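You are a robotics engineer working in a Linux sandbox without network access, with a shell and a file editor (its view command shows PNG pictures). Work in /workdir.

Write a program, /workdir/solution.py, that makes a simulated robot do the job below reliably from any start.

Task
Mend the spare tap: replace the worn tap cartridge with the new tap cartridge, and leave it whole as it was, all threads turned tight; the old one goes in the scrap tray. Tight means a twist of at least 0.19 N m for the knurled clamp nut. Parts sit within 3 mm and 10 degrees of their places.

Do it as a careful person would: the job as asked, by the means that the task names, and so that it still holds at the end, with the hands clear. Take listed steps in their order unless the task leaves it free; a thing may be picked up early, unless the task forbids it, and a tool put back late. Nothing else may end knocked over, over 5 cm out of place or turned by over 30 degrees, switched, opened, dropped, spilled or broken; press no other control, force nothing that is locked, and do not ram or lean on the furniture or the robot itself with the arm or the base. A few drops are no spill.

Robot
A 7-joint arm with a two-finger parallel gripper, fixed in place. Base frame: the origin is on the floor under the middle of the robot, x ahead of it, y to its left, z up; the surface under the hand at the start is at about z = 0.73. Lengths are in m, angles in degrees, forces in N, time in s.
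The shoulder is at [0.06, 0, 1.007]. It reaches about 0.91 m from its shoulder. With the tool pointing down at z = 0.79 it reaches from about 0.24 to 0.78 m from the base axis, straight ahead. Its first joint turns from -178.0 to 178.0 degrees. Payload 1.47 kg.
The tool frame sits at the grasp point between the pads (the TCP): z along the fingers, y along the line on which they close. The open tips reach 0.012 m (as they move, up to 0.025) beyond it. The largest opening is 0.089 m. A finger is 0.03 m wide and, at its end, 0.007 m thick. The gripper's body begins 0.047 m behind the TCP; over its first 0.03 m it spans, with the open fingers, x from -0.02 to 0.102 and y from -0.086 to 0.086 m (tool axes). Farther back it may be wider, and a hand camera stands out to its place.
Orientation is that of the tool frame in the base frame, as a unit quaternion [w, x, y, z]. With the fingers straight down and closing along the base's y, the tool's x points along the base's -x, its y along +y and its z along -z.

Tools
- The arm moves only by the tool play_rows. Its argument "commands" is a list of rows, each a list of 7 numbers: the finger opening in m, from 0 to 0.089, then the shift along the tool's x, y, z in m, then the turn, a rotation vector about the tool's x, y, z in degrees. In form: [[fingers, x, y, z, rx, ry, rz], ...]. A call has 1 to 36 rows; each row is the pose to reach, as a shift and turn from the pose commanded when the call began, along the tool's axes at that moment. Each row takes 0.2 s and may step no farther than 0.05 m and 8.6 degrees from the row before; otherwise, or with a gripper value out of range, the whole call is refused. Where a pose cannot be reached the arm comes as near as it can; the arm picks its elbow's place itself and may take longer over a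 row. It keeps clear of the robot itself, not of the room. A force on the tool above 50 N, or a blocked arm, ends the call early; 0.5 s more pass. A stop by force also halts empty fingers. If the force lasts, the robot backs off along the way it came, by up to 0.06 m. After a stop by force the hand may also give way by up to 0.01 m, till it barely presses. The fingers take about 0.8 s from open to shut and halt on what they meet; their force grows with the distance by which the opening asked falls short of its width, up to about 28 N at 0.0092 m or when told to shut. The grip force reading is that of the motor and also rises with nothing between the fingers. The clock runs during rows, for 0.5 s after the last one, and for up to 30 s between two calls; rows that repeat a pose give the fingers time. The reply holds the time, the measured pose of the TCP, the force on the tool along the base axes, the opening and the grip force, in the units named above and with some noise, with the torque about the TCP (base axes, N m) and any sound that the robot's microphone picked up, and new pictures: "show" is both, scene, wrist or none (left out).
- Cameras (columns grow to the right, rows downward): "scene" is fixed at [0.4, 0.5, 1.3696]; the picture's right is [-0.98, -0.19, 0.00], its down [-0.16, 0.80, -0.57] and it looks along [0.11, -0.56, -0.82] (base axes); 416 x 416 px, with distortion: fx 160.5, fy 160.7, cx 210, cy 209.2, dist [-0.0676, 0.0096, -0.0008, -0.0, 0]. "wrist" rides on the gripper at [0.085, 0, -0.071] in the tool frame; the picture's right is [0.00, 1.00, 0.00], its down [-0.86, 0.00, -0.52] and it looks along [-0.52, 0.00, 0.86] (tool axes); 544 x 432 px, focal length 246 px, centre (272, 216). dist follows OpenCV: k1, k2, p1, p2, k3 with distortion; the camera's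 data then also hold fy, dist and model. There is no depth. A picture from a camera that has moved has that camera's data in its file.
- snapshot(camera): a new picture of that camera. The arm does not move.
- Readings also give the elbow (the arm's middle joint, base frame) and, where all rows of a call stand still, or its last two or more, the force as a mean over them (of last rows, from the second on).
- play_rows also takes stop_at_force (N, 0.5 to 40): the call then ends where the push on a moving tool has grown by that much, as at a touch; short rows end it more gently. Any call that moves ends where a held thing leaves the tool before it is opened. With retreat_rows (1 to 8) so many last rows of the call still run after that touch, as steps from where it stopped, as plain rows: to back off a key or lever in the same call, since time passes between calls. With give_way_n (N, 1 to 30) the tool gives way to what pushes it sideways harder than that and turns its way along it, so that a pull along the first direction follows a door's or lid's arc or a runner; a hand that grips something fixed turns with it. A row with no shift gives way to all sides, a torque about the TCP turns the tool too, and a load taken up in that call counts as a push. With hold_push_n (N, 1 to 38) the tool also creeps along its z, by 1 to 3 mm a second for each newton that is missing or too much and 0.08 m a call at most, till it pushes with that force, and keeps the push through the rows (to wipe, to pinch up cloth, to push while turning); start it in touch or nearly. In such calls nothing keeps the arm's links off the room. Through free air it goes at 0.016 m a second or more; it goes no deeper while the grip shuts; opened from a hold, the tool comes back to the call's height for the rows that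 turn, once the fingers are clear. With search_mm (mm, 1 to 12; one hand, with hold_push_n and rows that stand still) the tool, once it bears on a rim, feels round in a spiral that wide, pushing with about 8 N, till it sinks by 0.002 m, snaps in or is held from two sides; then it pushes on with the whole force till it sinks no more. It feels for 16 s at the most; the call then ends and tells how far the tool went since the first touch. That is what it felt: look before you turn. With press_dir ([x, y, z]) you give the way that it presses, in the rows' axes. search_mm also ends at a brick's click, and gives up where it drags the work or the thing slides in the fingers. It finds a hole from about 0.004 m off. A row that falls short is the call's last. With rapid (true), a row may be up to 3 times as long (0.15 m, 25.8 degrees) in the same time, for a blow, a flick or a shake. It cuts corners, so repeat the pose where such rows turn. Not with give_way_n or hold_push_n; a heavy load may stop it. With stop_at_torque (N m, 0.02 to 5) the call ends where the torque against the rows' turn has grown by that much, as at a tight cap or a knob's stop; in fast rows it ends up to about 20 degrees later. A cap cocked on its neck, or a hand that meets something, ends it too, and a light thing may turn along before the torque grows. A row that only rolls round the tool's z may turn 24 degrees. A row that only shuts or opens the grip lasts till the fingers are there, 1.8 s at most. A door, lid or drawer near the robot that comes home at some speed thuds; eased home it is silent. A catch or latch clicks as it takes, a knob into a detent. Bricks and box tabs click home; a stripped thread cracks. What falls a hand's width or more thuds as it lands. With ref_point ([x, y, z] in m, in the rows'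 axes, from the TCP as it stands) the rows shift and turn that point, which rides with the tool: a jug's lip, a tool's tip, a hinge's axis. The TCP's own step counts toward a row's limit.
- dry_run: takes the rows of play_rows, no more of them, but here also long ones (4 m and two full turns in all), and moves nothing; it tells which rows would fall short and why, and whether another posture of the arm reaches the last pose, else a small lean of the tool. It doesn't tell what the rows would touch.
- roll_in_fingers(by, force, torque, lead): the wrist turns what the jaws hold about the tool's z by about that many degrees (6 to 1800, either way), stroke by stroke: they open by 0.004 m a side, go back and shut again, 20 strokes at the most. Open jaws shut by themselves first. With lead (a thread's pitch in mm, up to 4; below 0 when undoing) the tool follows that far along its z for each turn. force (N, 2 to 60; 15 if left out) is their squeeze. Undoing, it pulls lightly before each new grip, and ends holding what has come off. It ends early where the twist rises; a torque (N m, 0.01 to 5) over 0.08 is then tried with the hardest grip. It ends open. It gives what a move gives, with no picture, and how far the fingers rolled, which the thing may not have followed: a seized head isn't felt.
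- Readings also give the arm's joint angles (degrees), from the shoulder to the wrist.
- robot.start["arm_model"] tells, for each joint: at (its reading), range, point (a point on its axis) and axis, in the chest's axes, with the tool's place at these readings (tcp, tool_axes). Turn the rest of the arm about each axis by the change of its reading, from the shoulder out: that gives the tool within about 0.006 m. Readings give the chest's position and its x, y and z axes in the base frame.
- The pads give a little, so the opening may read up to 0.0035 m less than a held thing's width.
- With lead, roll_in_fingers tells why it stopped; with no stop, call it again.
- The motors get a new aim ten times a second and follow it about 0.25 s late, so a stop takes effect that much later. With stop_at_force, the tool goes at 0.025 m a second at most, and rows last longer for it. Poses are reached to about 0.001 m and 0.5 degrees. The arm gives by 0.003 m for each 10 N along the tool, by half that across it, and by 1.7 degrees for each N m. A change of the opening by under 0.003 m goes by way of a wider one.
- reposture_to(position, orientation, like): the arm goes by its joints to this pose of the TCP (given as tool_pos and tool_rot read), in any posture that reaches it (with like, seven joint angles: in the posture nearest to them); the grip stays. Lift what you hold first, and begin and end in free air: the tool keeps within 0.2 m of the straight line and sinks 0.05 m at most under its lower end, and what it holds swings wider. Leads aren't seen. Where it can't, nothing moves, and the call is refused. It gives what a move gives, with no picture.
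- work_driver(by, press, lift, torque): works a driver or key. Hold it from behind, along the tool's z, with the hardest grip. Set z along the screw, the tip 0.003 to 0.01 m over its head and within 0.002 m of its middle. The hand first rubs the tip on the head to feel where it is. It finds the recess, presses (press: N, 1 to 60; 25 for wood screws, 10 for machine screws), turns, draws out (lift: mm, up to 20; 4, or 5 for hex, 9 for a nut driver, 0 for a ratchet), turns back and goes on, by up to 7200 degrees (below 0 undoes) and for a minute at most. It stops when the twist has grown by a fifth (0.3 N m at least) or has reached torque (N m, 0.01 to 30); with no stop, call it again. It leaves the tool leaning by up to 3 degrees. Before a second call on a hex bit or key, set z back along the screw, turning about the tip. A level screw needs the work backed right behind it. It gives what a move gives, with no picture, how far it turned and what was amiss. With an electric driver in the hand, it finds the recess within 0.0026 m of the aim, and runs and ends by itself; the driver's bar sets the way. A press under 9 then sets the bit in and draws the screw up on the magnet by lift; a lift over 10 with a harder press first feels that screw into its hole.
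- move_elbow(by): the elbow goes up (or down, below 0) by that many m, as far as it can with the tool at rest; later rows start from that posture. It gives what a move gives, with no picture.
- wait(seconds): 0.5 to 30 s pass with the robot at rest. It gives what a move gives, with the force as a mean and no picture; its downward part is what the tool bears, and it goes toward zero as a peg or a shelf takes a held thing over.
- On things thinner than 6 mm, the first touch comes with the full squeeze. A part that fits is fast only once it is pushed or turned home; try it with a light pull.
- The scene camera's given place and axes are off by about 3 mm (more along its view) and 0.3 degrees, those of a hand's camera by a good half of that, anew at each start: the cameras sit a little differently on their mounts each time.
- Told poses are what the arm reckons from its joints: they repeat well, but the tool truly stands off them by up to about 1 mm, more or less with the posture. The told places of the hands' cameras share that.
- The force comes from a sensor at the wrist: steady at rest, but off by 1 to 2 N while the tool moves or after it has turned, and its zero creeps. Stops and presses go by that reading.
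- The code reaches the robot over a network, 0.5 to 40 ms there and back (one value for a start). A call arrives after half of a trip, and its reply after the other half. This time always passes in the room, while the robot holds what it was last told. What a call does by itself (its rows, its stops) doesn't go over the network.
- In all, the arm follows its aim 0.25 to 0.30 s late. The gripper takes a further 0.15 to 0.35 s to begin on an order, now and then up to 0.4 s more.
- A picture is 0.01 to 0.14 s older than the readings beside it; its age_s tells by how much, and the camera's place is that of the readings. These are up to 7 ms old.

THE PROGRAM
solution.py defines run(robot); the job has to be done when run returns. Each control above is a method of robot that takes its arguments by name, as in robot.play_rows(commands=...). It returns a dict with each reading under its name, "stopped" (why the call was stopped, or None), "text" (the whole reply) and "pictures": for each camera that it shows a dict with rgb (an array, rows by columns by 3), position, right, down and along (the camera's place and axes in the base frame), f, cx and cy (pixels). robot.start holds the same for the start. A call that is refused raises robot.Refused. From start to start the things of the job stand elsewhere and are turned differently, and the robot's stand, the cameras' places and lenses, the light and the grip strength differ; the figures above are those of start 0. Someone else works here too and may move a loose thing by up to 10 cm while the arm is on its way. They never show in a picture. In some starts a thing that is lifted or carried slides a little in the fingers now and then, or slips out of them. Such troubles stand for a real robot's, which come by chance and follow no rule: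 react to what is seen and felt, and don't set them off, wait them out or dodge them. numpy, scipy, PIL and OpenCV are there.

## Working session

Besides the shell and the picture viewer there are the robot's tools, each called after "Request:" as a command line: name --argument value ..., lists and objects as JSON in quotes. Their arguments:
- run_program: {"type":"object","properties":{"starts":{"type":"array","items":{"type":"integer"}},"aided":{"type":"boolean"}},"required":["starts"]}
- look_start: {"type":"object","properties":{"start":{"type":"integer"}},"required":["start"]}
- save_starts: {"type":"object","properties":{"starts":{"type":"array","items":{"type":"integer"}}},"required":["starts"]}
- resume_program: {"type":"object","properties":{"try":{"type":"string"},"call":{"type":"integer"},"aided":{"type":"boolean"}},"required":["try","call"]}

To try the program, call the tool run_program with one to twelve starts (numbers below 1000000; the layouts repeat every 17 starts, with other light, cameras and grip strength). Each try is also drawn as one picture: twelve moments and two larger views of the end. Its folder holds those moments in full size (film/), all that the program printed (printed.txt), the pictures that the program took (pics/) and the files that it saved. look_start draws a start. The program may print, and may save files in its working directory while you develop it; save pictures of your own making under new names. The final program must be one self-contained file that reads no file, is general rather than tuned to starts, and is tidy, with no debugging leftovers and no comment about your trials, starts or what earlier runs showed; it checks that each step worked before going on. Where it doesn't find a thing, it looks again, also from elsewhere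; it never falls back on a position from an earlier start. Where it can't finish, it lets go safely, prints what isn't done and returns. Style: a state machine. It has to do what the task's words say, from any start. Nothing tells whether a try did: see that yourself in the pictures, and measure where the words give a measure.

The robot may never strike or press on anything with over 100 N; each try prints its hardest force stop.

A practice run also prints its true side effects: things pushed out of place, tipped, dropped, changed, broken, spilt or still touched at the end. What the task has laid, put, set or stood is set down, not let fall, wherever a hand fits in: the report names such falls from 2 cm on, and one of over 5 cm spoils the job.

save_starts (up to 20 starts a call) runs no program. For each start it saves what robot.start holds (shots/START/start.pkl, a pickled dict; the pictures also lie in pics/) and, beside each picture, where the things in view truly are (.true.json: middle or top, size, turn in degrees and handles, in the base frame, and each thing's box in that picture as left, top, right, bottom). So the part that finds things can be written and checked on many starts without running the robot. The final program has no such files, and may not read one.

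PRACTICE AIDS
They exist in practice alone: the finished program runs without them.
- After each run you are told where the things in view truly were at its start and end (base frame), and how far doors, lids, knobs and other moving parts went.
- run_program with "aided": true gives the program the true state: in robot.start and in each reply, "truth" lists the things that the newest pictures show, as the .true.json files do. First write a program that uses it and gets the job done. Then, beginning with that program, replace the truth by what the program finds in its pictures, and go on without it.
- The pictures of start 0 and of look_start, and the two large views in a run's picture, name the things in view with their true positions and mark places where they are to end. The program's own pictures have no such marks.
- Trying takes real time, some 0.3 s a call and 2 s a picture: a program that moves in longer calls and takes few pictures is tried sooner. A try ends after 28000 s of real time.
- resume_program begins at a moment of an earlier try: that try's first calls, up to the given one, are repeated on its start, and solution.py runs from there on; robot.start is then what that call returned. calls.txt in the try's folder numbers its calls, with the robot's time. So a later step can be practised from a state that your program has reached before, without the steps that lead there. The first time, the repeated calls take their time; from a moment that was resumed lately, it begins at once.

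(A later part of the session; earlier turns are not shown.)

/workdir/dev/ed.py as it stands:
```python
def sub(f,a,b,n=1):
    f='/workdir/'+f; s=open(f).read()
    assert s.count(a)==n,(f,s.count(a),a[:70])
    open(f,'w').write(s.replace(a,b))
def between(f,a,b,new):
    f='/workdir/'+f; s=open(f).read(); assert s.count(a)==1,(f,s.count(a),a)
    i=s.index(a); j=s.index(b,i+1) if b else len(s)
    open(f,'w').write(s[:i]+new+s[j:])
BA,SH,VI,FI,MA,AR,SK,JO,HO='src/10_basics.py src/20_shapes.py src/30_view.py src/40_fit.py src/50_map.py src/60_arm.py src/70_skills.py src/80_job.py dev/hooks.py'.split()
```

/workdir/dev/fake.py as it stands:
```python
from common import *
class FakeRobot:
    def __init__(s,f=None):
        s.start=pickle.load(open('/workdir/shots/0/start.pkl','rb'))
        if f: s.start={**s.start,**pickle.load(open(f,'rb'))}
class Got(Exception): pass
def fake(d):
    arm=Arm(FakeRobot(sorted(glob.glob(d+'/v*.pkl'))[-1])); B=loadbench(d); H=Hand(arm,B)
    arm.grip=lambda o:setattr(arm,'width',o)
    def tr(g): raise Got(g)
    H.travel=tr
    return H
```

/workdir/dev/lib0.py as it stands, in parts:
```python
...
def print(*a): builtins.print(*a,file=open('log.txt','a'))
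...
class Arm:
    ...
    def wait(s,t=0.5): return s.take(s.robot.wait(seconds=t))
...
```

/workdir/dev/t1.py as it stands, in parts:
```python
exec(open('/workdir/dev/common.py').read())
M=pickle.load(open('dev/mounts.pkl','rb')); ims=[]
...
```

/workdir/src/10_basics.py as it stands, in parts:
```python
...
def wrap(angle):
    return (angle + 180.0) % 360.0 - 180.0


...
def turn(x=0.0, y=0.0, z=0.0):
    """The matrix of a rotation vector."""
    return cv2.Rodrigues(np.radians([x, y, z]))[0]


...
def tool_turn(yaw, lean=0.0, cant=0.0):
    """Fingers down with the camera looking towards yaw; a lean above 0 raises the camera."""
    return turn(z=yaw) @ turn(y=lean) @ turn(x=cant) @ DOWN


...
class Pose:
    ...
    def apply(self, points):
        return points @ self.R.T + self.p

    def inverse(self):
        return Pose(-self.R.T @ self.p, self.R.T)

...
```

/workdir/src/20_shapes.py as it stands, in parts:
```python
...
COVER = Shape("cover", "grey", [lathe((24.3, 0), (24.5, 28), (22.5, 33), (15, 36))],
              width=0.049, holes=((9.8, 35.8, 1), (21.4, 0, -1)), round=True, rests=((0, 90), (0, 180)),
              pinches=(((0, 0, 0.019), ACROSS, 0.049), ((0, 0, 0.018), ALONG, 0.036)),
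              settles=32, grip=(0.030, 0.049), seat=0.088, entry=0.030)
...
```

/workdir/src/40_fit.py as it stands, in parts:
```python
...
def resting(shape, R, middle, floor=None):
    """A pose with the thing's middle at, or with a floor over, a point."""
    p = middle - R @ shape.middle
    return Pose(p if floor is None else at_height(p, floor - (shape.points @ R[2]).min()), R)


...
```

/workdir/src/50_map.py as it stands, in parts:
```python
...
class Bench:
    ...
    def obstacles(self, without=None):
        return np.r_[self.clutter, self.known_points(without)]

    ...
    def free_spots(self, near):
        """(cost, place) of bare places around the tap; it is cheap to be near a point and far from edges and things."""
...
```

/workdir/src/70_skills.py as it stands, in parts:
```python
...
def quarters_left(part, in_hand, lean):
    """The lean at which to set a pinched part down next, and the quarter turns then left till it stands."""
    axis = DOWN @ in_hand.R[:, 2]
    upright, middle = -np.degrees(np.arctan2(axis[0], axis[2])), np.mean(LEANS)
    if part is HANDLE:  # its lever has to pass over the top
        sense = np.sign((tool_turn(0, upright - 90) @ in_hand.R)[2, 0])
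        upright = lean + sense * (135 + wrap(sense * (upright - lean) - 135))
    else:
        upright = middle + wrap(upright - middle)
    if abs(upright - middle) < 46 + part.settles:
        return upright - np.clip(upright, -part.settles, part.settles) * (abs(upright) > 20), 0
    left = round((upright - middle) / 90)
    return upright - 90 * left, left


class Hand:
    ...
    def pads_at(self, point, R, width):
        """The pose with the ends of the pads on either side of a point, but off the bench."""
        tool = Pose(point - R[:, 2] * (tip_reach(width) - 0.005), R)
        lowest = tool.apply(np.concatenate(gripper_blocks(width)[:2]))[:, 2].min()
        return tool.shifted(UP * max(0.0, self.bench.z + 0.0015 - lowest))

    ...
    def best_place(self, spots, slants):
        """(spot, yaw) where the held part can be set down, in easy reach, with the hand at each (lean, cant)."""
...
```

Request:
run_program --starts '[19,22,34,36,43,44,46,47,49,52,54,55]' --aided true

```text
start 19: the program ran to its end; ended at 1092 s after 464 calls; force stops 0; side effects: none; picture: runs/024_start19/film.png
truly, at the start (base frame, m): tap cartridge middle [0.462, -0.048, 0.764], turned 115.0 degrees; tap cover middle [0.661, 0.046, 0.836], turned -135.0 degrees; tap handle middle [0.641, 0.067, 0.873], turned -135.0 degrees; scrap top [0.477, -0.22, 0.734], turned -142.0 degrees; pump barrel middle [0.347, -0.184, 0.792], turned -45.0 degrees; dispenser leaflet middle [0.36, -0.529, 0.863], turned -135.0 degrees; valve ball middle [0.311, -0.22, 0.761], turned -45.0 degrees; dispenser jar middle [0.198, -0.368, 0.782], turned -135.0 degrees; pump piston middle [0.251, -0.279, 0.759], turned -45.0 degrees; pump head middle [0.349, -0.315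, 0.741], turned -45.0 degrees; pump spring middle [0.282, -0.248, 0.749], turned -45.0 degrees; drying block middle [0.3, -0.23, 0.752], turned 45.0 degrees; scrap tray middle [0.477, -0.22, 0.742], turned -142.0 degrees
truly, at the end (base frame, m): tap cover middle [0.661, 0.046, 0.836], turned -135.0 degrees; tap handle middle [0.641, 0.067, 0.873], turned -135.0 degrees; worn tap cartridge middle [0.474, -0.216, 0.768], turned -135.0 degrees; scrap top [0.477, -0.22, 0.734], turned -142.0 degrees; tap leaflet middle [0.78, -0.073, 0.863], turned -137.0 degrees
PUT_ASIDE: it slipped out of the fingers
SEAT: it slipped out of the fingers
The tap is mended and the worn cartridge is in the scrap tray.

start 22: the program ran to its end; ended at 1142 s after 359 calls; force stops 0; side effects: tr handle on the floor; picture: runs/024_start22/film.png
truly, at the start (base frame, m): tap cartridge middle [0.118, 0.411, 0.764], turned 94.0 degrees; tap cover middle [0.06, 0.555, 0.836], turned -45.0 degrees; tap handle middle [0.04, 0.535, 0.873], turned -45.0 degrees; scrap top [0.33, 0.398, 0.734], turned -56.0 degrees; pump barrel middle [0.29, 0.24, 0.792], turned 45.0 degrees; valve ball middle [0.326, 0.204, 0.761], turned 45.0 degrees; scrap tray middle [0.33, 0.398, 0.742], turned -56.0 degrees; pump head middle [0.422, 0.243, 0.741], turned 45.0 degrees; drying block middle [0.337, 0.194, 0.752], turned 135.0 degrees; pump spring middle [0.354, 0.176, 0.749], turned 45.0 degrees; pump piston middle [0.385, 0.145, 0.759], turned 45.0 degrees; dispenser leaflet middle [0.636, 0.254, 0.863], turned -45.0 degrees; dispenser jar middle [0.474, 0.092, 0.782], turned -45.0 degrees
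truly, at the end (base frame, m): tap cartridge middle [0.118, 0.411, 0.764], turned 94.0 degrees; tap cover middle [0.06, 0.555, 0.836], turned -45.0 degrees; scrap top [0.33, 0.398, 0.734], turned -56.0 degrees; scrap tray middle [0.33, 0.398, 0.742], turned -56.0 degrees; tap leaflet middle [0.187, 0.694, 0.863], turned -49.0 degrees; pump barrel middle [0.29, 0.24, 0.792], turned 45.0 degrees; pump head middle [0.422, 0.243, 0.741], turned 45.0 degrees; valve ball middle [0.326, 0.204, 0.761], turned 45.0 degrees; drying block middle [0.337, 0.194, 0.752], turned 135.0 degrees; pump spring middle [0.354, 0.176, 0.749], turned 45.0 degrees; pump piston middle [0.385, 0.145, 0.759], turned 45.0 degrees
PUT_ASIDE: it slipped out of the fingers
LOCATE: the handle is nowhere to be seen
LOCATE: the handle is nowhere to be seen
LOCATE: the handle is nowhere to be seen
Not done: take off the handle; take off the cover; take off the clamp nut; scrap the worn cartridge; fit the new cartridge; fit the clamp nut; fit the cover; fit the handle

start 34: the program ran to its end; ended at 1202 s after 541 calls; force stops 0; side effects: none; picture: runs/024_start34/film.png
truly, at the start (base frame, m): tap cartridge middle [0.358, 0.536, 0.764], turned -17.0 degrees; tap cover middle [0.385, 0.45, 0.836], turned -90.0 degrees; tap handle middle [0.356, 0.45, 0.873], turned -90.0 degrees; scrap top [0.538, 0.146, 0.734], turned -62.0 degrees; tap leaflet middle [0.568, 0.497, 0.863], turned -88.0 degrees
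truly, at the end (base frame, m): tap cover middle [0.385, 0.45, 0.836], turned -1.0 degrees; tap handle middle [0.356, 0.45, 0.873], turned -91.0 degrees; worn tap cartridge middle [0.536, 0.146, 0.768], turned -90.0 degrees; scrap top [0.538, 0.146, 0.734], turned -62.0 degrees; tap leaflet middle [0.568, 0.497, 0.863], turned -88.0 degrees
SEAT: it slipped out of the fingers
SEAT: it slipped out of the fingers
The tap is mended and the worn cartridge is in the scrap tray.

start 36: the program ran to its end; ended at 826 s after 414 calls; force stops 0; side effects: none; picture: runs/024_start36/film.png
truly, at the start (base frame, m): tap cartridge middle [0.462, -0.048, 0.764], turned 115.0 degrees; tap cover middle [0.661, 0.046, 0.836], turned -135.0 degrees; tap handle middle [0.641, 0.067, 0.873], turned -135.0 degrees; scrap top [0.477, -0.22, 0.734], turned -142.0 degrees; pump barrel middle [0.347, -0.184, 0.792], turned -45.0 degrees; valve ball middle [0.311, -0.22, 0.761], turned -45.0 degrees; scrap tray middle [0.477, -0.22, 0.742], turned -142.0 degrees; drying block middle [0.3, -0.23, 0.752], turned 45.0 degrees; pump spring middle [0.282, -0.248, 0.749], turned -45.0 degrees; pump head middle [0.349, -0.315, 0.741], turned -45.0 degrees; pump piston middle [0.251, -0.279, 0.759], turned -45.0 degrees; tap leaflet middle [0.78, -0.073, 0.863], turned -137.0 degrees
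truly, at the end (base frame, m): tap cover middle [0.661, 0.046, 0.836], turned -131.0 degrees; tap handle middle [0.641, 0.067, 0.873], turned -135.0 degrees; worn tap cartridge middle [0.476, -0.217, 0.768], turned -135.0 degrees; scrap top [0.477, -0.22, 0.734], turned -142.0 degrees; tap leaflet middle [0.78, -0.073, 0.863], turned -137.0 degrees
PUT_ASIDE: it slipped out of the fingers
SEAT: it slipped out of the fingers
The tap is mended and the worn cartridge is in the scrap tray.

start 43: the program ran to its end; ended at 765 s after 400 calls; force stops 0; side effects: none; picture: runs/024_start43/film.png
truly, at the start (base frame, m): tap cartridge middle [0.382, 0.346, 0.764], turned -109.0 degrees; tap cover middle [0.435, 0.45, 0.836], turned -90.0 degrees; tap handle middle [0.406, 0.45, 0.873], turned -90.0 degrees; scrap top [0.648, 0.132, 0.734], turned -107.0 degrees; pump barrel middle [0.375, 0.065, 0.792], turned 0.0 degrees; valve ball middle [0.375, 0.014, 0.761], turned 0.0 degrees; drying block middle [0.375, -0.001, 0.752], turned 90.0 degrees; pump spring middle [0.375, -0.026, 0.749], turned 0.0 degrees
truly, at the end (base frame, m): tap cover middle [0.435, 0.45, 0.836], turned -90.0 degrees; tap handle middle [0.406, 0.45, 0.873], turned -90.0 degrees; worn tap cartridge middle [0.651, 0.133, 0.768], turned 70.0 degrees; scrap top [0.648, 0.132, 0.734], turned -107.0 degrees; tap leaflet middle [0.606, 0.429, 0.863], turned -82.0 degrees
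SEAT: it slipped out of the fingers
SEAT: it slipped out of the fingers
RECOVER: the arm did not get there: stopped in row 1: the held thing left the tool; the commanded pose is now the measured one
The tap is mended and the worn cartridge is in the scrap tray.

start 44: the program ran to its end; ended at 1313 s after 562 calls; force stops 0; side effects: none; picture: runs/024_start44/film.png
truly, at the start (base frame, m): tap cartridge middle [0.502, 0.171, 0.764], turned -168.0 degrees; tap cover middle [0.485, 0.3, 0.836], turned -90.0 degrees; tap handle middle [0.456, 0.3, 0.873], turned -90.0 degrees; scrap top [0.629, -0.012, 0.734], turned -107.0 degrees; pump barrel middle [0.425, -0.085, 0.792], turned 0.0 degrees; valve ball middle [0.425, -0.136, 0.761], turned 0.0 degrees; drying block middle [0.425, -0.151, 0.752], turned 90.0 degrees; pump spring middle [0.425, -0.176, 0.749], turned 0.0 degrees; pump head middle [0.52, -0.176, 0.741], turned 0.0 degrees; pump piston middle [0.425, -0.22, 0.759], turned 0.0 degrees; scrap tray middle [0.629, -0.012, 0.742], turned -107.0 degrees; tap leaflet middle [0.649, 0.285, 0.863], turned -94.0 degrees
truly, at the end (base frame, m): tap cover middle [0.485, 0.3, 0.836], turned 159.0 degrees; tap handle middle [0.456, 0.3, 0.873], turned -90.0 degrees; worn tap cartridge middle [0.629, -0.012, 0.768], turned 150.0 degrees; scrap top [0.629, -0.012, 0.734], turned -107.0 degrees; tap leaflet middle [0.649, 0.285, 0.863], turned -94.0 degrees
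PUT_ASIDE: it slipped out of the fingers
STAND_UP: it slipped out of the fingers
RECOVER: the arm did not get there: stopped in row 1: the held thing left the tool; the commanded pose is now the measured one
PUT_ASIDE: it slipped out of the fingers
The tap is mended and the worn cartridge is in the scrap tray.

start 46: the program ran to its end; ended at 846 s after 403 calls; force stops 0; side effects: none; picture: runs/024_start46/film.png
truly, at the start (base frame, m): tap cartridge middle [0.436, 0.273, 0.764], turned -156.0 degrees; tap cover middle [0.535, 0.35, 0.836], turned -90.0 degrees; tap handle middle [0.506, 0.35, 0.873], turned -90.0 degrees; scrap top [0.64, 0.035, 0.734], turned -91.0 degrees; pump barrel middle [0.475, -0.035, 0.792], turned 0.0 degrees
truly, at the end (base frame, m): tap cover middle [0.535, 0.35, 0.836], turned -90.0 degrees; tap handle middle [0.506, 0.351, 0.873], turned -91.0 degrees; worn tap cartridge middle [0.64, 0.037, 0.745], turned -87.0 degrees; scrap top [0.64, 0.034, 0.734], turned -91.0 degrees; tap leaflet middle [0.725, 0.409, 0.863], turned -94.0 degrees
SCRAP: it slipped out of the fingers
STAND_UP: the worn cartridge is no longer where it was seen
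SEAT: it slipped out of the fingers
The tap is mended and the worn cartridge is in the scrap tray.

start 47: the program ran to its end; ended at 1060 s after 465 calls; force stops 0; side effects: none; picture: runs/024_start47/film.png
truly, at the start (base frame, m): tap cartridge middle [0.534, 0.113, 0.764], turned 150.0 degrees; tap cover middle [0.585, 0.35, 0.836], turned -90.0 degrees; tap handle middle [0.556, 0.35, 0.873], turned -90.0 degrees; scrap top [0.648, 0.079, 0.734], turned -93.0 degrees; pump barrel middle [0.525, -0.035, 0.792], turned 0.0 degrees; valve ball middle [0.525, -0.086, 0.761], turned 0.0 degrees; drying block middle [0.525, -0.101, 0.752], turned 90.0 degrees; pump spring middle [0.525, -0.126, 0.749], turned 0.0 degrees; pump piston middle [0.525, -0.17, 0.759], turned 0.0 degrees; dispenser jar middle [0.55, -0.27, 0.782], turned -90.0 degrees; pump head middle [0.62, -0.126, 0.741], turned 0.0 degrees; scrap tray middle [0.648, 0.079, 0.742], turned -93.0 degrees
truly, at the end (base frame, m): tap cover middle [0.585, 0.35, 0.836], turned -90.0 degrees; tap handle middle [0.556, 0.35, 0.873], turned -91.0 degrees; worn tap cartridge middle [0.647, 0.079, 0.768], turned -94.0 degrees; scrap top [0.648, 0.079, 0.734], turned -93.0 degrees; tap leaflet middle [0.771, 0.394, 0.863], turned -88.0 degrees
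PUT_ASIDE: it slipped out of the fingers
STAND_UP: it slipped out of the fingers
SCRAP: it slipped out of the fingers
The tap is mended and the worn cartridge is in the scrap tray.

start 49: the program ran to its end; ended at 1748 s after 673 calls; force stops 0; side effects: tr handle on the floor; picture: runs/024_start49/film.png
truly, at the start (base frame, m): tap cartridge middle [0.388, 0.258, 0.764], turned -106.0 degrees; tap cover middle [0.385, 0.35, 0.836], turned -90.0 degrees; tap handle middle [0.356, 0.35, 0.873], turned -90.0 degrees; scrap top [0.483, 0.063, 0.734], turned -119.0 degrees
truly, at the end (base frame, m): tap cartridge middle [0.383, 0.35, 0.842], turned -90.0 degrees; tap cover middle [0.385, 0.35, 0.836], turned -89.0 degrees; worn tap cartridge middle [0.481, 0.067, 0.768], turned -90.0 degrees; scrap top [0.483, 0.063, 0.734], turned -119.0 degrees; tap leaflet middle [0.583, 0.374, 0.863], turned -92.0 degrees; scrap tray middle [0.483, 0.063, 0.742], turned -119.0 degrees; pump barrel middle [0.325, -0.035, 0.792], turned 0.0 degrees; pump head middle [0.42, -0.126, 0.741], turned 0.0 degrees
SEAT: it slipped out of the fingers
SEAT: the cover does not go home
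SEAT: it slipped out of the fingers
LOCATE: the handle is nowhere to be seen
LOCATE: the handle is nowhere to be seen
LOCATE: the handle is nowhere to be seen
Not done: fit the handle

start 52: the program ran to its end; ended at 1872 s after 679 calls; force stops 0; side effects: tr handle on the floor; picture: runs/024_start52/film.png
truly, at the start (base frame, m): tap cartridge middle [0.493, 0.181, 0.764], turned -3.0 degrees; tap cover middle [0.485, 0.3, 0.836], turned -90.0 degrees; tap handle middle [0.456, 0.3, 0.873], turned -90.0 degrees; scrap top [0.556, 0.009, 0.734], turned -109.0 degrees
truly, at the end (base frame, m): tap cover middle [0.485, 0.3, 0.836], turned 0.0 degrees; worn tap cartridge middle [0.552, 0.011, 0.768], turned -90.0 degrees; scrap top [0.556, 0.009, 0.734], turned -109.0 degrees; tap leaflet middle [0.658, 0.301, 0.863], turned -90.0 degrees; scrap tray middle [0.556, 0.009, 0.742], turned -109.0 degrees; pump barrel middle [0.425, -0.085, 0.792], turned 0.0 degrees; pump head middle [0.52, -0.176, 0.741], turned 0.0 degrees; valve ball middle [0.425, -0.136, 0.761], turned 0.0 degrees; drying block middle [0.425, -0.151, 0.752], turned 90.0 degrees; pump spring middle [0.425, -0.176, 0.749], turned 0.0 degrees
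SEAT: it slipped out of the fingers
STAND_UP: it slipped out of the fingers
SEAT: it slipped out of the fingers
LOCATE: the handle is nowhere to be seen
LOCATE: the handle is nowhere to be seen
LOCATE: the handle is nowhere to be seen
Not done: fit the handle

start 54: the program ran to its end; ended at 887 s after 418 calls; force stops 0; side effects: none; picture: runs/024_start54/film.png
truly, at the start (base frame, m): tap cartridge middle [0.472, 0.154, 0.764], turned 46.0 degrees; tap cover middle [0.535, 0.35, 0.836], turned -90.0 degrees; tap handle middle [0.506, 0.35, 0.873], turned -90.0 degrees; scrap top [0.649, 0.017, 0.734], turned -79.0 degrees; pump barrel middle [0.475, -0.035, 0.792], turned 0.0 degrees; valve ball middle [0.475, -0.086, 0.761], turned 0.0 degrees; drying block middle [0.475, -0.101, 0.752], turned 90.0 degrees; pump spring middle [0.475, -0.126, 0.749], turned 0.0 degrees; pump piston middle [0.475, -0.17, 0.759], turned 0.0 degrees; pump head middle [0.57, -0.126, 0.741], turned 0.0 degrees
truly, at the end (base frame, m): tap cover middle [0.535, 0.35, 0.836], turned -20.0 degrees; tap handle middle [0.506, 0.349, 0.873], turned -88.0 degrees; worn tap cartridge middle [0.647, 0.017, 0.747], turned 103.0 degrees; scrap top [0.649, 0.017, 0.734], turned -79.0 degrees; tap leaflet middle [0.69, 0.322, 0.863], turned -93.0 degrees
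PUT_ASIDE: it slipped out of the fingers
SCRAP: it slipped out of the fingers
The tap is mended and the worn cartridge is in the scrap tray.

start 55: the program ran to its end; ended at 1447 s after 623 calls; force stops 0; side effects: tr handle on the floor; picture: runs/024_start55/film.png
truly, at the start (base frame, m): tap cartridge middle [0.454, -0.013, 0.764], turned 87.0 degrees; tap cover middle [0.435, 0.3, 0.836], turned -90.0 degrees; tap handle middle [0.406, 0.3, 0.873], turned -90.0 degrees; scrap top [0.586, 0.002, 0.734], turned -101.0 degrees; pump barrel middle [0.375, -0.085, 0.792], turned 0.0 degrees; valve ball middle [0.375, -0.136, 0.761], turned 0.0 degrees; drying block middle [0.375, -0.151, 0.752], turned 90.0 degrees; pump spring middle [0.375, -0.176, 0.749], turned 0.0 degrees; pump head middle [0.47, -0.176, 0.741], turned 0.0 degrees; pump piston middle [0.375, -0.22, 0.759], turned 0.0 degrees; scrap tray middle [0.586, 0.002, 0.742], turned -101.0 degrees
truly, at the end (base frame, m): tap cartridge middle [0.433, 0.301, 0.842], turned -87.0 degrees; tap cover middle [0.435, 0.3, 0.836], turned 83.0 degrees; tap handle middle [0.331, -0.318, 0.013], turned -126.0 degrees; worn tap cartridge middle [0.585, 0.0, 0.768], turned -70.0 degrees; scrap top [0.586, 0.002, 0.734], turned -101.0 degrees; scrap tray middle [0.586, 0.002, 0.742], turned -101.0 degrees; tap leaflet middle [0.606, 0.312, 0.863], turned -84.0 degrees; pump barrel middle [0.375, -0.085, 0.792], turned 0.0 degrees; pump head middle [0.47, -0.176, 0.741], turned 0.0 degrees; drying block middle [0.375, -0.151, 0.752], turned 90.0 degrees; dispenser leaflet middle [0.629, -0.32, 0.863], turned -90.0 degrees
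PICK_UP: the clamp nut is no longer where it was seen
SEAT: it slipped out of the fingers
STAND_UP: it slipped out of the fingers
RECOVER: the arm did not get there: stopped in row 1: the held thing left the tool; the commanded pose is now the measured one
SEAT: it slipped out of the fingers
STAND_UP: there is no room to grip the handle
STAND_UP: there is no room to grip the handle
STAND_UP: there is no room to grip the handle
STAND_UP: there is no room to grip the handle
STAND_UP: there is no room to grip the handle
STAND_UP: there is no room to grip the handle
STAND_UP: there is no room to grip the handle
STAND_UP: there is no room to grip the handle
STAND_UP: there is no room to grip the handle
Not done: fit the handle
```

```bash
cd /workdir; for s in 22 49 52 55; do echo "## $s"; grep -B1 -A1 DROP runs/024_start$s/log.txt | grep -v 'DROP\|^--' | sed 's/ F .* w/ w/' | cut -c1-150; done; for s in 44 47 52 55; do echo "## $s"; awk '/^== /{st=$0; n=0; delete b} {b[++n]=$0} /^!! Slipped/ && st ~ /STAND_UP/ {for(i=1;i<=n;i++) print b[i]}' runs/024_start$s/log.txt | grep -v 'centre_on\|PIC$\|raise_elbow' | awk '!($1=="fit" && $0 !~ /free [23] 0.0s/)' | sed 's/stand_up.//; s/stopped in row/row/' | cut -c1-170; done
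```

```text
## 22
== PUT_ASIDE handle call 89 cpu 32
92 put_aside/free_place/find_place/travel t148 42.1 574.6 929.6 a -127 0 0 w0.0 J 5 94 -2 63 40 heard: thud
## 49
== SEAT clamp nut call 226 cpu 40
229 seat/travel t424 341.9 252.8 836.3 a -141 -0 0 w0.0 J 15 146 1 38 1
== SEAT handle call 429 cpu 138
432 seat/travel t914 386.2 387.6 925.8 a -168 -0 0 w0.0 J 1 112 0 58 38 heard: thud
## 52
== SEAT cover call 285 cpu 39
288 seat/travel t566 482.2 264.1 928.6 a -127 -0 -0 w0.0 J 8 114 -1 58 -20
== SEAT handle call 396 cpu 139
399 seat/travel t880 482.2 320.4 927.3 a -158 0 0 w0.0 J 11 106 -3 59 17 heard: thud, thud, thud
## 55
== SEAT cover call 306 cpu 48
309 seat/travel t625 424.2 363.6 922.8 a -129 -0 0 w0.0 J 12 110 -3 58 -3
== SEAT handle call 454 cpu 113
457 seat/travel t938 436.6 280.0 927.6 a 174 0 -0 w0.0 J -16 121 0 56 42 heard: thud
## 44
== STAND_UP cover call 123 cpu 43
124 pinch/grip t228 396.1 251.1 874.6 a 97 0 -0 F 1.1 -0.1 -0.7 T 0.0 w71.2 J 1 135 0 46 120
125 pinch/travel t234 381.7 266.1 833.6 a -98 0 0 F 1.3 -0.1 -0.8 T 0.01 w71.2 J 6 138 0 39 -42
126 pinch/travel t235 381.1 266.4 812.8 a -98 -0 0 F 1.0 -0.2 -0.9 T 0.01 w71.2 J 6 139 -1 35 -41
      fit 0.31 cover 380.5 266.1 747.1 yaw -173 tilt 180 | err -1.5 1.1 -0.9 yaw 14 truetilt 180 free 2 0.0s
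132 pinch/reach_down/feel t241 381.2 266.3 764.4 a -98 -0 0 F 0.0 0.2 0.0 T 0.01 w71.2 J 5 140 -3 26 -40
133 pinch/close_on/grip t243 381.2 266.2 764.5 a -98 -0 0 F 0.1 0.3 0.2 T 0.01 w48.8 J 5 140 -3 26 -40
134 put_right/upend/free_place/find_place/travel t262 425.2 136.8 789.6 a 169 0 -0 F -0.6 -0.9 1.0 T 0.02 w0.0 J -2 145 0 29 30 row 26: the held thing left the tool
!! Slipped it slipped out of the fingers
## 47
== STAND_UP handle call 107 cpu 55
108 pinch/grip t209 649.3 313.7 916.7 a 88 -0 -0 F 0.2 -0.1 -0.1 T 0.0 w25.6 J -16 62 12 74 114
109 pinch/travel t215 653.0 280.4 847.8 a -105 -0 0 F 0.3 0.0 -0.2 T -0.01 w25.6 J 13 73 -10 63 -44
110 pinch/travel t217 653.3 277.1 808.7 a -85 -0 0 F 0.3 0.1 0.1 T 0.0 w25.6 J 16 76 -13 58 -62
      fit 0.46 handle 652.3 285.5 743.9 yaw -85 tilt 180 | err 0.3 -0.5 0.9 yaw -180 truetilt 180 free 3 0.0s
113 pinch/reach_down/feel t221 653.7 275.6 757.6 a -85 -0 0 F 0.0 -0.1 0.2 T 0.0 w25.6 J 15 76 -14 53 -62 row 13: TOUCH
114 pinch/reach_down t222 653.5 275.9 758.7 a -85 -0 0 F -0.2 -0.1 -0.1 T 0.0 w25.6 J 15 76 -14 53 -62
115 pinch/close_on/grip t223 653.6 275.9 758.8 a -84 -0 0 F 0.1 -0.1 0.0 T -0.01 w16.0 J 15 76 -15 53 -62
116 put_right/upend/free_place/find_place/travel t243 653.4 275.4 842.6 a -84 -0 0 F -0.2 -0.3 0.2 T 0.0 w0.0 J 16 75 -13 62 -63 row 9: the held thing left the tool
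!! Slipped it slipped out of the fingers
## 52
== STAND_UP cover call 303 cpu 47
304 pinch/grip t606 459.7 23.3 844.6 a -57 0 0 F 0.1 0.0 -0.3 T 0.01 w70.9 J -10 141 0 40 -119
305 pinch/travel t611 458.3 22.6 814.8 a 168 0 0 F -0.3 0.0 -0.2 T 0.0 w70.9 J -11 143 0 34 15
      fit 0.49 cover 458.0 23.2 748.1 yaw -162 tilt 180 | err -0.0 0.2 0.1 yaw -149 truetilt 180 free 2 0.0s
311 pinch/reach_down/feel t618 457.8 23.6 764.6 a 168 0 -0 F -0.2 -0.2 0.1 T 0.0 w70.9 J -9 144 3 25 12
312 pinch/close_on/grip t619 457.8 23.5 764.6 a 168 0 0 F 0.0 -0.1 0.1 T 0.0 w48.8 J -9 144 3 25 12
313 put_right/upend/free_place/find_place/travel t629 443.9 70.8 803.9 a -112 0 0 F 0.3 0.0 -0.3 T 0.01 w48.8 J -2 145 0 32 -57
      fit 0.30 scrap tray 553.4 11.1 742.1 yaw 159 tilt 0 | err -2.6 2.1 0.1 yaw -2 truetilt 0 free 3 0.0s
      fit 0.00 None free 3 0.0s
      fit 0.00 None free 3 0.0s
315 put_right/upend/set_down/travel t631 444.0 70.9 789.3 a -112 0 0 F -0.1 0.0 -0.4 T 0.01 w48.8 J -2 145 0 29 -57
316 put_right/upend/set_down/feel t635 445.0 71.0 764.8 a -112 0 0 F -0.2 0.2 0.7 T -0.01 w48.8 J -1 145 0 25 -57 row 15: TOUCH
317 put_right/upend/let_go/grip t636 445.0 71.0 764.7 a -112 0 0 F -0.1 0.1 -0.1 T 0.0 w56.8 J -1 145 0 25 -57
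318 put_right/upend t640 447.8 78.9 764.2 a -112 -32 0 F -0.2 0.0 0.5 T 0.02 w56.8 J -5 124 -23 58 -27
319 put_right/upend/close_on/grip t642 447.9 79.0 764.3 a -112 -32 0 F -0.1 0.1 0.5 T 0.01 w48.8 J -5 123 -23 58 -27
320 put_right/upend/free_place/find_place/travel t653 425.8 78.0 803.4 a -112 -32 -0 F -0.2 -0.2 -0.2 T 0.01 w48.8 J -4 128 -23 62 -28
      fit 0.00 None free 3 0.0s
      fit 0.00 None free 3 0.0s
322 put_right/upend/set_down/travel t655 426.0 78.4 788.6 a -112 -32 -0 F 0.0 0.3 0.2 T 0.01 w48.8 J -4 128 -23 60 -28
323 put_right/upend/set_down/feel t658 426.2 78.7 764.5 a -112 -32 -0 F -0.1 0.0 0.2 T -0.01 w48.8 J -4 128 -24 57 -26 row 15: TOUCH
324 put_right/upend/let_go/grip t660 426.2 78.7 764.5 a -112 -32 -0 F 0.0 0.0 0.0 T 0.0 w56.8 J -4 128 -24 57 -26
325 put_right/upend t664 427.1 78.3 764.4 a -112 -32 -0 F 0.0 -0.1 0.0 T 0.0 w56.8 J -4 128 -24 57 -26
326 put_right/upend/close_on/grip t666 426.4 78.7 764.7 a -112 -32 0 F -0.3 -0.2 0.1 T 0.01 w48.8 J -4 128 -24 57 -26
327 put_right/upend/free_place/find_place/travel t674 426.8 78.8 804.7 a -112 -32 0 F -0.1 -0.2 -0.4 T -0.01 w48.8 J -4 128 -23 62 -28
      fit 0.00 None free 3 0.0s
      fit 0.00 None free 3 0.0s
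329 put_right/upend/set_down/travel t676 426.6 78.5 789.3 a -112 -32 0 F -0.2 -0.2 -0.2 T 0.02 w48.8 J -4 128 -23 60 -27
330 put_right/upend/set_down/feel t680 426.4 78.8 764.6 a -112 -32 0 F 0.2 0.1 0.2 T -0.02 w48.8 J -4 128 -24 57 -26 row 15: TOUCH
331 put_right/upend/let_go/grip t681 426.4 78.8 764.6 a -112 -32 0 F 0.1 0.1 0.2 T -0.01 w56.8 J -4 128 -24 57 -26
332 put_right/upend t685 427.5 79.0 764.7 a -113 -32 0 F 0.1 -0.1 -0.1 T -0.01 w56.8 J -4 127 -24 57 -26
333 put_right/upend/close_on/grip t687 427.6 79.0 764.9 a -113 -32 0 F -0.2 0.1 -0.3 T 0.01 w48.8 J -4 127 -24 57 -26
334 put_right/upend/free_place/find_place/travel t699 428.8 78.8 804.4 a -113 -32 0 F 0.0 0.1 -0.4 T 0.0 w48.8 J -3 127 -23 63 -28
      fit 0.00 None free 3 0.0s
      fit 0.00 None free 3 0.0s
336 put_right/upend/set_down/travel t701 428.6 79.3 789.6 a -113 -32 0 F 0.0 -0.1 -0.4 T 0.0 w48.8 J -3 127 -23 61 -27
337 put_right/upend/set_down/feel t704 428.1 79.4 764.9 a -113 -32 0 F -0.2 0.1 0.3 T 0.0 w48.8 J -3 127 -24 57 -26 row 15: TOUCH
338 put_right/upend/let_go/grip t706 428.1 79.4 764.9 a -113 -32 0 F 0.0 0.0 0.1 T 0.0 w56.8 J -3 127 -24 57 -26
339 put_right/upend t710 428.1 79.4 764.9 a -112 -32 0 F -0.1 -0.2 -0.1 T 0.0 w56.8 J -3 128 -24 57 -26
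340 put_right/upend/close_on/grip t712 428.1 79.3 765.0 a -112 -32 -0 F -0.5 -0.2 3.1 T -0.01 w48.8 J -3 127 -24 58 -26
341 put_right/upend/free_place/find_place/travel t747 422.8 149.3 804.5 a -52 58 -0 F 0.7 -0.2 -1.5 T 0.04 w48.8 J 1 117 41 81 -153
      fit 0.00 None free 3 0.0s
343 put_right/upend/set_down/travel t748 422.8 149.0 788.6 a -52 58 -0 F 0.4 -0.4 -1.5 T 0.01 w48.8 J 1 116 41 79 -154
344 put_right/upend/set_down/feel t752 422.9 149.2 763.3 a -52 58 -0 F 0.1 -0.1 0.2 T 0.0 w48.8 J 1 115 42 77 -156 row 15: TOUCH
345 put_right/upend/let_go/grip t753 422.8 149.3 763.3 a -52 58 -0 F 0.0 0.1 -0.2 T 0.0 w56.8 J 1 115 42 77 -156
346 put_right/upend t758 406.3 170.5 771.9 a -53 -32 0 F -0.7 0.3 1.1 T 0.05 w56.8 J -6 143 -53 39 -42
347 put_right/upend/close_on/grip t760 405.8 170.1 771.4 a -53 -32 0 F -0.5 0.3 0.9 T 0.04 w48.0 J -6 143 -53 39 -42
348 put_right/upend/free_place/find_place/travel t778 458.0 175.5 817.0 a -52 26 0 F -0.5 0.0 0.0 T -0.01 w48.0 J -3 126 30 54 -135
      fit 0.00 None free 3 0.0s
      fit 0.00 None free 3 0.0s
      fit 0.00 None free 3 0.0s
      fit 0.00 None free 3 0.0s
      fit 0.00 None free 3 0.0s
350 put_right/upend/set_down/travel t779 458.6 174.4 801.4 a -52 26 0 F -0.2 0.4 0.3 T 0.01 w48.0 J -3 126 31 52 -136
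351 put_right/upend/set_down/feel t781 457.8 174.4 789.6 a -52 26 0 F 0.0 -0.2 0.0 T -0.01 w0.0 J -2 126 32 51 -137 row 8: the held thing left the tool
!! Slipped it slipped out of the fingers
## 55
== STAND_UP cover call 324 cpu 58
325 pinch/grip t666 441.6 495.9 844.7 a -8 0 0 F -0.7 -0.1 3.8 T 0.05 w70.9 J 48 83 -38 65 -98
330 pinch/travel t672 441.2 496.1 814.4 a -14 0 0 F -0.9 0.0 3.4 T 0.05 w70.9 J 2 86 -1 53 -112
      fit 0.48 cover 440.6 495.9 747.7 yaw -179 tilt 180 | err 0.6 -0.1 -0.3 yaw 166 truetilt 180 free 2 0.0s
332 pinch/reach_down/feel t675 440.9 495.5 764.8 a -14 0 0 F 0.5 0.2 -0.3 T 0.01 w70.9 J 2 87 -2 48 -112
333 pinch/close_on/grip t677 441.2 496.4 764.9 a -14 0 -0 F 0.2 0.3 -0.2 T 0.0 w48.8 J 2 87 -2 48 -112
334 put_right/upend/free_place/find_place/travel t682 416.9 409.9 804.7 a -74 0 -0 F 0.9 0.2 -2.5 T -0.02 w48.8 J -10 110 6 43 -61
      fit 0.00 None free 3 0.0s
      fit 0.12 handle 446.0 185.6 742.7 yaw 22 tilt 0 | err 21.0 3.6 -0.3 yaw -118 truetilt 0 free 3 0.0s
      fit 0.00 None free 3 0.0s
      fit 0.00 None free 3 0.0s
      fit 0.00 None free 3 0.0s
336 put_right/upend/set_down/travel t683 416.7 410.2 789.9 a -74 0 -0 F 0.7 0.2 -2.8 T -0.01 w48.8 J -9 110 6 41 -61
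337 put_right/upend/set_down/feel t687 417.1 410.4 765.2 a -74 0 -0 F -0.1 -0.2 0.4 T 0.01 w48.8 J -9 110 7 38 -62 row 15: TOUCH
338 put_right/upend/let_go/grip t688 417.1 410.3 765.2 a -74 0 -0 F -0.2 -0.3 -0.1 T -0.01 w56.8 J -9 110 7 38 -62
339 put_right/upend t692 414.2 419.0 764.2 a -74 -32 0 F 0.7 0.0 -0.9 T -0.04 w56.8 J -17 83 -10 71 -43
340 put_right/upend/close_on/grip t694 414.2 419.2 764.2 a -74 -32 0 F 0.7 0.1 -0.7 T -0.04 w48.8 J -17 83 -10 71 -43
341 put_right/upend/free_place/find_place/travel t696 413.6 418.6 803.5 a -74 -32 0 F 0.6 0.3 -1.2 T -0.03 w48.8 J -17 83 -11 75 -44
343 put_right/upend/set_down/travel t697 414.0 418.8 788.7 a -74 -32 0 F 0.5 -0.1 -0.8 T -0.02 w48.5 J -17 83 -11 73 -43
344 put_right/upend/set_down/feel t701 413.7 418.9 764.0 a -74 -32 0 F 0.1 -0.2 0.8 T 0.0 w48.5 J -18 83 -10 71 -43 row 15: TOUCH
345 put_right/upend/let_go/grip t702 413.6 418.9 763.9 a -74 -32 0 F 0.1 0.2 -0.1 T 0.0 w56.8 J -18 83 -10 71 -43
346 put_right/upend t706 413.7 418.6 763.7 a -74 -32 0 F -0.1 -0.6 0.7 T 0.0 w56.8 J -18 84 -10 70 -43
347 put_right/upend/close_on/grip t708 413.6 418.7 763.8 a -74 -32 0 F 0.1 -0.5 0.5 T -0.01 w48.8 J -18 84 -10 70 -43
348 put_right/upend/free_place/find_place/travel t710 413.9 418.7 803.8 a -74 -32 0 F 0.3 -0.2 0.1 T -0.04 w48.8 J -18 83 -11 74 -44
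350 put_right/upend/set_down/travel t711 414.1 418.4 788.6 a -74 -31 0 F 0.3 0.1 0.1 T -0.03 w48.8 J -18 84 -11 72 -43
351 put_right/upend/set_down/feel t715 414.6 418.4 764.0 a -74 -31 0 F -0.2 -0.7 0.6 T 0.01 w48.8 J -17 84 -11 70 -43 row 15: TOUCH
352 put_right/upend/let_go/grip t716 414.7 418.4 764.0 a -74 -31 0 F -0.2 -0.2 0.1 T 0.02 w56.8 J -17 84 -11 70 -43
353 put_right/upend t720 413.9 418.7 763.9 a -74 -32 -0 F 0.0 -0.2 0.2 T 0.02 w56.8 J -17 83 -11 71 -43
354 put_right/upend/close_on/grip t722 413.9 418.8 764.1 a -74 -32 -0 F -0.1 -0.3 -0.2 T 0.02 w48.8 J -17 83 -11 71 -43
355 put_right/upend/free_place/find_place/travel t760 382.2 485.8 805.6 a 141 49 -0 F -1.3 0.4 7.5 T -0.07 w0.0 J -62 85 10 65 101 row 36: the held thing left the tool
!! Slipped it slipped out of the fingers
```

```bash
cd /workdir && sed -n '133,136p' runs/024_start44/calls.txt | cut -c1-200; cat src/*.py > solution.py; cat >> solution.py <<'EOF'

def run(robot):
    def show(r,tag):
        t=[x for x in r.get('truth') or [] if x['name'] in('tap cover',)]
        print(tag,round(r['time_s']),r['tool_pos'],r['grip_width'],r['finger_force'],r['stopped'],[(x['centre'],x['tilt']) for x in t])
    show(robot.wait(seconds=15),'wait')
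    show(robot.play_rows(commands=[[0,0,0,-0.0125*k,0,0,0] for k in (1,2)],show='wrist'),'lift')
    for i in range(3):
        robot.wait(seconds=10)
        show(robot.play_rows(commands=[[0,0,0,0,0,0,0]],show='wrist'),'hold')
    for i in range(4):
        s=(-1)**i
        show(robot.play_rows(commands=[[0,0,0,-s*0.002*k,0,0,s*5*k] for k in range(1,19)],show='wrist'),'roll')
EOF
```

```text
133 243.0 s play_rows
134 262.4 s play_rows
135 265.0 s wait
136 265.9 s play_rows
```

Request:
resume_program --try "024_start44" --call 133 --aided true

```text
start 44: the program ran to its end; ended at 310 s after 12 calls; force stops 0; side effects: tr cover is still touched; picture: runs/025_start44/film.png
truly, at the start (base frame, m): tap cartridge middle [0.502, 0.171, 0.764], turned -168.0 degrees; tap cover middle [0.485, 0.3, 0.836], turned -90.0 degrees; tap handle middle [0.456, 0.3, 0.873], turned -90.0 degrees; scrap top [0.629, -0.012, 0.734], turned -107.0 degrees; pump barrel middle [0.425, -0.085, 0.792], turned 0.0 degrees; valve ball middle [0.425, -0.136, 0.761], turned 0.0 degrees; drying block middle [0.425, -0.151, 0.752], turned 90.0 degrees; pump spring middle [0.425, -0.176, 0.749], turned 0.0 degrees; pump head middle [0.52, -0.176, 0.741], turned 0.0 degrees; pump piston middle [0.425, -0.22, 0.759], turned 0.0 degrees; scrap tray middle [0.629, -0.012, 0.742], turned -107.0 degrees; tap leaflet middle [0.649, 0.285, 0.863], turned -94.0 degrees
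truly, at the end (base frame, m): tap cartridge middle [0.502, 0.171, 0.764], turned -168.0 degrees; knurled clamp nut middle [0.485, 0.3, 0.834], turned -90.0 degrees; tap cover middle [0.381, 0.265, 0.773], turned -90.0 degrees; tap handle middle [0.455, 0.4, 0.743], turned -50.0 degrees; scrap top [0.629, -0.012, 0.734], turned -107.0 degrees; tap leaflet middle [0.649, 0.285, 0.863], turned -94.0 degrees; pump barrel middle [0.425, -0.085, 0.792], turned 0.0 degrees; scrap tray middle [0.629, -0.012, 0.742], turned -107.0 degrees; drying block middle [0.425, -0.151, 0.752], turned 90.0 degrees
wait 258 [0.3813, 0.2661, 0.764] 0.0488 27.5 None [([0.382, 0.265, 0.748], 180)]
lift 260 [0.3808, 0.2658, 0.7897] 0.0488 27.8 None [([0.381, 0.265, 0.773], 180)]
hold 271 [0.3809, 0.2658, 0.7895] 0.0488 27.7 None [([0.381, 0.265, 0.773], 180)]
hold 282 [0.3809, 0.2658, 0.7894] 0.0488 28.0 None [([0.381, 0.265, 0.773], 180)]
hold 293 [0.3809, 0.2658, 0.7895] 0.0488 27.6 None [([0.381, 0.265, 0.773], 180)]
roll 298 [0.3812, 0.2666, 0.8254] 0.0488 27.7 None [([0.381, 0.266, 0.809], 180)]
roll 302 [0.3813, 0.2663, 0.789] 0.0484 26.5 None [([0.382, 0.265, 0.773], 180)]
roll 306 [0.3809, 0.2668, 0.8259] 0.0484 26.5 None [([0.381, 0.266, 0.81], 180)]
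roll 310 [0.3809, 0.2662, 0.7891] 0.0484 26.4 None [([0.381, 0.265, 0.773], 180)]
```

```bash
cd /workdir && cat > /tmp/e14.py <<'EOF'
import sys; sys.path.insert(0,'/workdir/dev')
from ed import *
sub(SK,"""    left = round((upright - middle) / 90)
""","""    left = round((upright - middle) / 94)  # rather a little more lean than one more turn
""")
EOF
python /tmp/e14.py; cat > /tmp/pf.py <<'EOF'
from fake import *
import cProfile,pstats
def go():
  for s in (52,55,44,47):
    d=f'/workdir/runs/024_start{s}'; H=fake(d); B=H.bench; B.things.pop(COVER,None)
    H.held=COVER; H.arm.width=0.0488
    P=resting(COVER,turn(y=180),B.tap.apply(np.array([0.05,0.13,0])),B.z)
    tool=H.pads_at(P.apply(np.array([0,0,.019])),tool_turn(-90,-32),0.049); H.in_hand=tool.inverse()@P; H.arm.aim=H.arm.pose=tool
    print(quarters_left(COVER,H.in_hand,-32),len(B.obstacles()),len(B.free_spots(tool.p)))
    for sl in ([(58,0),(-32,0),(0,0)],[(26,0),(0,0)],[(0,0)]):
        t=time.process_time()
        try: sp,y=H.best_place(B.free_spots(tool.p),sl); print(s,sl,B.tap.inverse().apply(sp),round(wrap(y)),'%.1fs'%(time.process_time()-t))
        except Trouble as e: print(s,sl,e,time.process_time()-t)
if len(sys.argv)>1:
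    cProfile.run('go()','/tmp/prof'); pstats.Stats('/tmp/prof').sort_stats('cumtime').print_stats(14)
else: go()
EOF
dev/py /tmp/pf.py 1 | cut -c1-130; dev/lg 024_start49 330 420 0.3 | grep -B22 -A3 'not go home' | grep -v centre_on | cut -c1-170
```

```text
(np.float64(58.0), 1) 7564 316
52 [(58, 0), (-32, 0), (0, 0)] [0.06 0.13 0.  ] -50 31.0s
52 [(26, 0), (0, 0)] [0.02 0.13 0.  ] -50 8.8s
52 [(0, 0)] [0.02 0.13 0.  ] -50 0.2s
(np.float64(58.0), 1) 8338 356
55 [(58, 0), (-32, 0), (0, 0)] [0.04 0.15 0.  ] -50 47.8s
55 [(26, 0), (0, 0)] [0.01 0.12 0.  ] -50 23.8s
55 [(0, 0)] [0.01 0.12 0.  ] -130 0.3s
(np.float64(58.0), 1) 7727 367
44 [(58, 0), (-32, 0), (0, 0)] [0.07 0.16 0.  ] 130 47.3s
44 [(26, 0), (0, 0)] [0.03 0.14 0.  ] -50 11.1s
44 [(0, 0)] [0.03 0.12 0.  ] -150 0.6s
(np.float64(58.0), 1) 7922 385
47 [(58, 0), (-32, 0), (0, 0)] [0.07 0.14 0.  ] -50 20.1s
47 [(26, 0), (0, 0)] [0.01 0.16 0.  ] -70 2.0s
47 [(0, 0)] [0.02 0.13 0.  ] -130 0.1s
Wed Dec 23 16:47:43 2026    /tmp/prof

         27418614 function calls (27347401 primitive calls) in 194.236 seconds

   Ordered by: cumulative time
   List reduced from 348 to 14 due to restriction <14>

   ncalls  tottime  percall  cumtime  percall filename:lineno(function)
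        1    0.000    0.000  194.236  194.236 {built-in method builtins.exec}
        1    0.000    0.000  194.236  194.236 <string>:1(<module>)
        1    0.008    0.008  194.236  194.236 /tmp/pf.py:3(go)
       12    0.117    0.010  193.332   16.111 <string>:1256(best_place)
       12    0.133    0.011  192.086   16.007 <string>:970(cheapest)
    18725    0.330    0.000  191.911    0.010 <string>:1262(extra)
    18725    0.854    0.000  179.621    0.010 <string>:1014(awkwardness)
146776/75625    0.271    0.000  126.743    0.002 {built-in method builtins.min}
    94868    0.575    0.000  126.563    0.001 <string>:1020(<genexpr>)
    71151    0.818    0.000  125.766    0.002 <string>:1007(clearance)
   142302   25.584    0.000  123.292    0.001 <string>:732(gap)
  1723905   59.625    0.000   59.625    0.000 {method 'reduce' of 'numpy.ufunc' objects}
   142302   17.096    0.000   51.663    0.000 <string>:134(outside_by)
     4705    2.604    0.001   37.932    0.008 <string>:806(solve)


361 check_seat/top_on_tap/grip t756 384.6 350.0 884.7 a -46 0 -0 F 0.4 0.5 0.2 T 0.0 w22.4 J 0 122 0 50 -87
362 check_seat/top_on_tap/feel t756 385.0 351.0 885.0 a -45 0 -0 F -0.1 -0.2 0.1 T 0.01 w22.4 J 0 121 0 51 -87
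363 check_seat/top_on_tap/feel t760 385.6 351.4 873.2 a -45 0 -0 F -0.4 0.1 0.8 T 0.01 w22.4 J 1 122 0 49 -87 row 15: TOUCH
364 check_seat/top_on_tap t760 385.1 350.5 884.9 a -45 0 -0 F 0.0 0.5 -0.2 T 0.0 w22.4 J 1 121 0 51 -87
== PICK_UP cover call 364 cpu 124
365 pick_up/grip t763 385.4 350.7 885.1 a -45 0 -0 F -0.3 0.1 0.0 T 0.0 w70.9 J 1 121 0 51 -87
366 pick_up/travel t769 394.1 202.9 804.1 a 148 -0 0 F 1.2 1.6 0.6 T 0.0 w70.9 J -6 144 0 32 62
367 pick_up/travel t770 394.8 191.0 804.2 a 134 -0 0 F 1.4 1.4 1.1 T 0.0 w70.9 J -7 146 0 32 74
      fit 0.63 cover 394.7 191.6 747.6 yaw 80 tilt 0 | err 0.7 0.6 -0.4 yaw 0 tt 0 free 2 0.1s
369 pick_up t771 394.0 191.7 799.8 a 135 -0 0 F 1.2 1.4 1.1 T 0.0 w70.9 J -7 146 0 31 74
371 pick_up/reach_down/feel t774 394.7 191.5 758.8 a 135 -0 0 F 0.0 0.3 0.0 T 0.0 w70.9 J -6 146 3 24 72
373 pick_up/close_on/grip t776 394.7 191.5 758.9 a 135 -0 0 F -0.2 0.1 0.1 T 0.0 w48.0 J -6 146 3 24 72
== SEAT cover call 373 cpu 125
374 seat/travel t782 386.0 350.7 926.0 a -126 0 -0 F 0.0 -0.4 0.2 T 0.0 w48.0 J 3 119 0 56 -7
375 seat/feel t784 385.6 350.4 883.7 a -126 0 -0 F 0.2 0.2 -0.1 T 0.0 w48.0 J 3 122 0 50 -6
380 seat/feel t789 385.7 350.4 876.6 a -126 -0 -0 F 0.1 -0.2 -0.2 T 0.0 w48.0 J -2 122 0 49 -7 row 6: TOUCH
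381 seat t806 383.5 353.4 876.6 a -125 -0 0 F -1.8 0.6 5.2 T -0.02 w48.0 J 0 122 0 49 -7 the tool went since the first touch: [-0.0024, 0.0028, -0.0001]
!! Trouble the cover does not go home
== RECOVER cover call 381 cpu 125
382 recover/rest t809 383.6 353.4 876.6 a -125 -0 0 F -1.8 0.8 5.3 T -0.02 w48.0 J 0 122 0 49 -7
383 recover/back_off t810 384.8 353.1 924.7 a -126 -0 -0 F -0.1 0.2 -0.7 T 0.0 w48.0 J 0 118 0 57 -6
```

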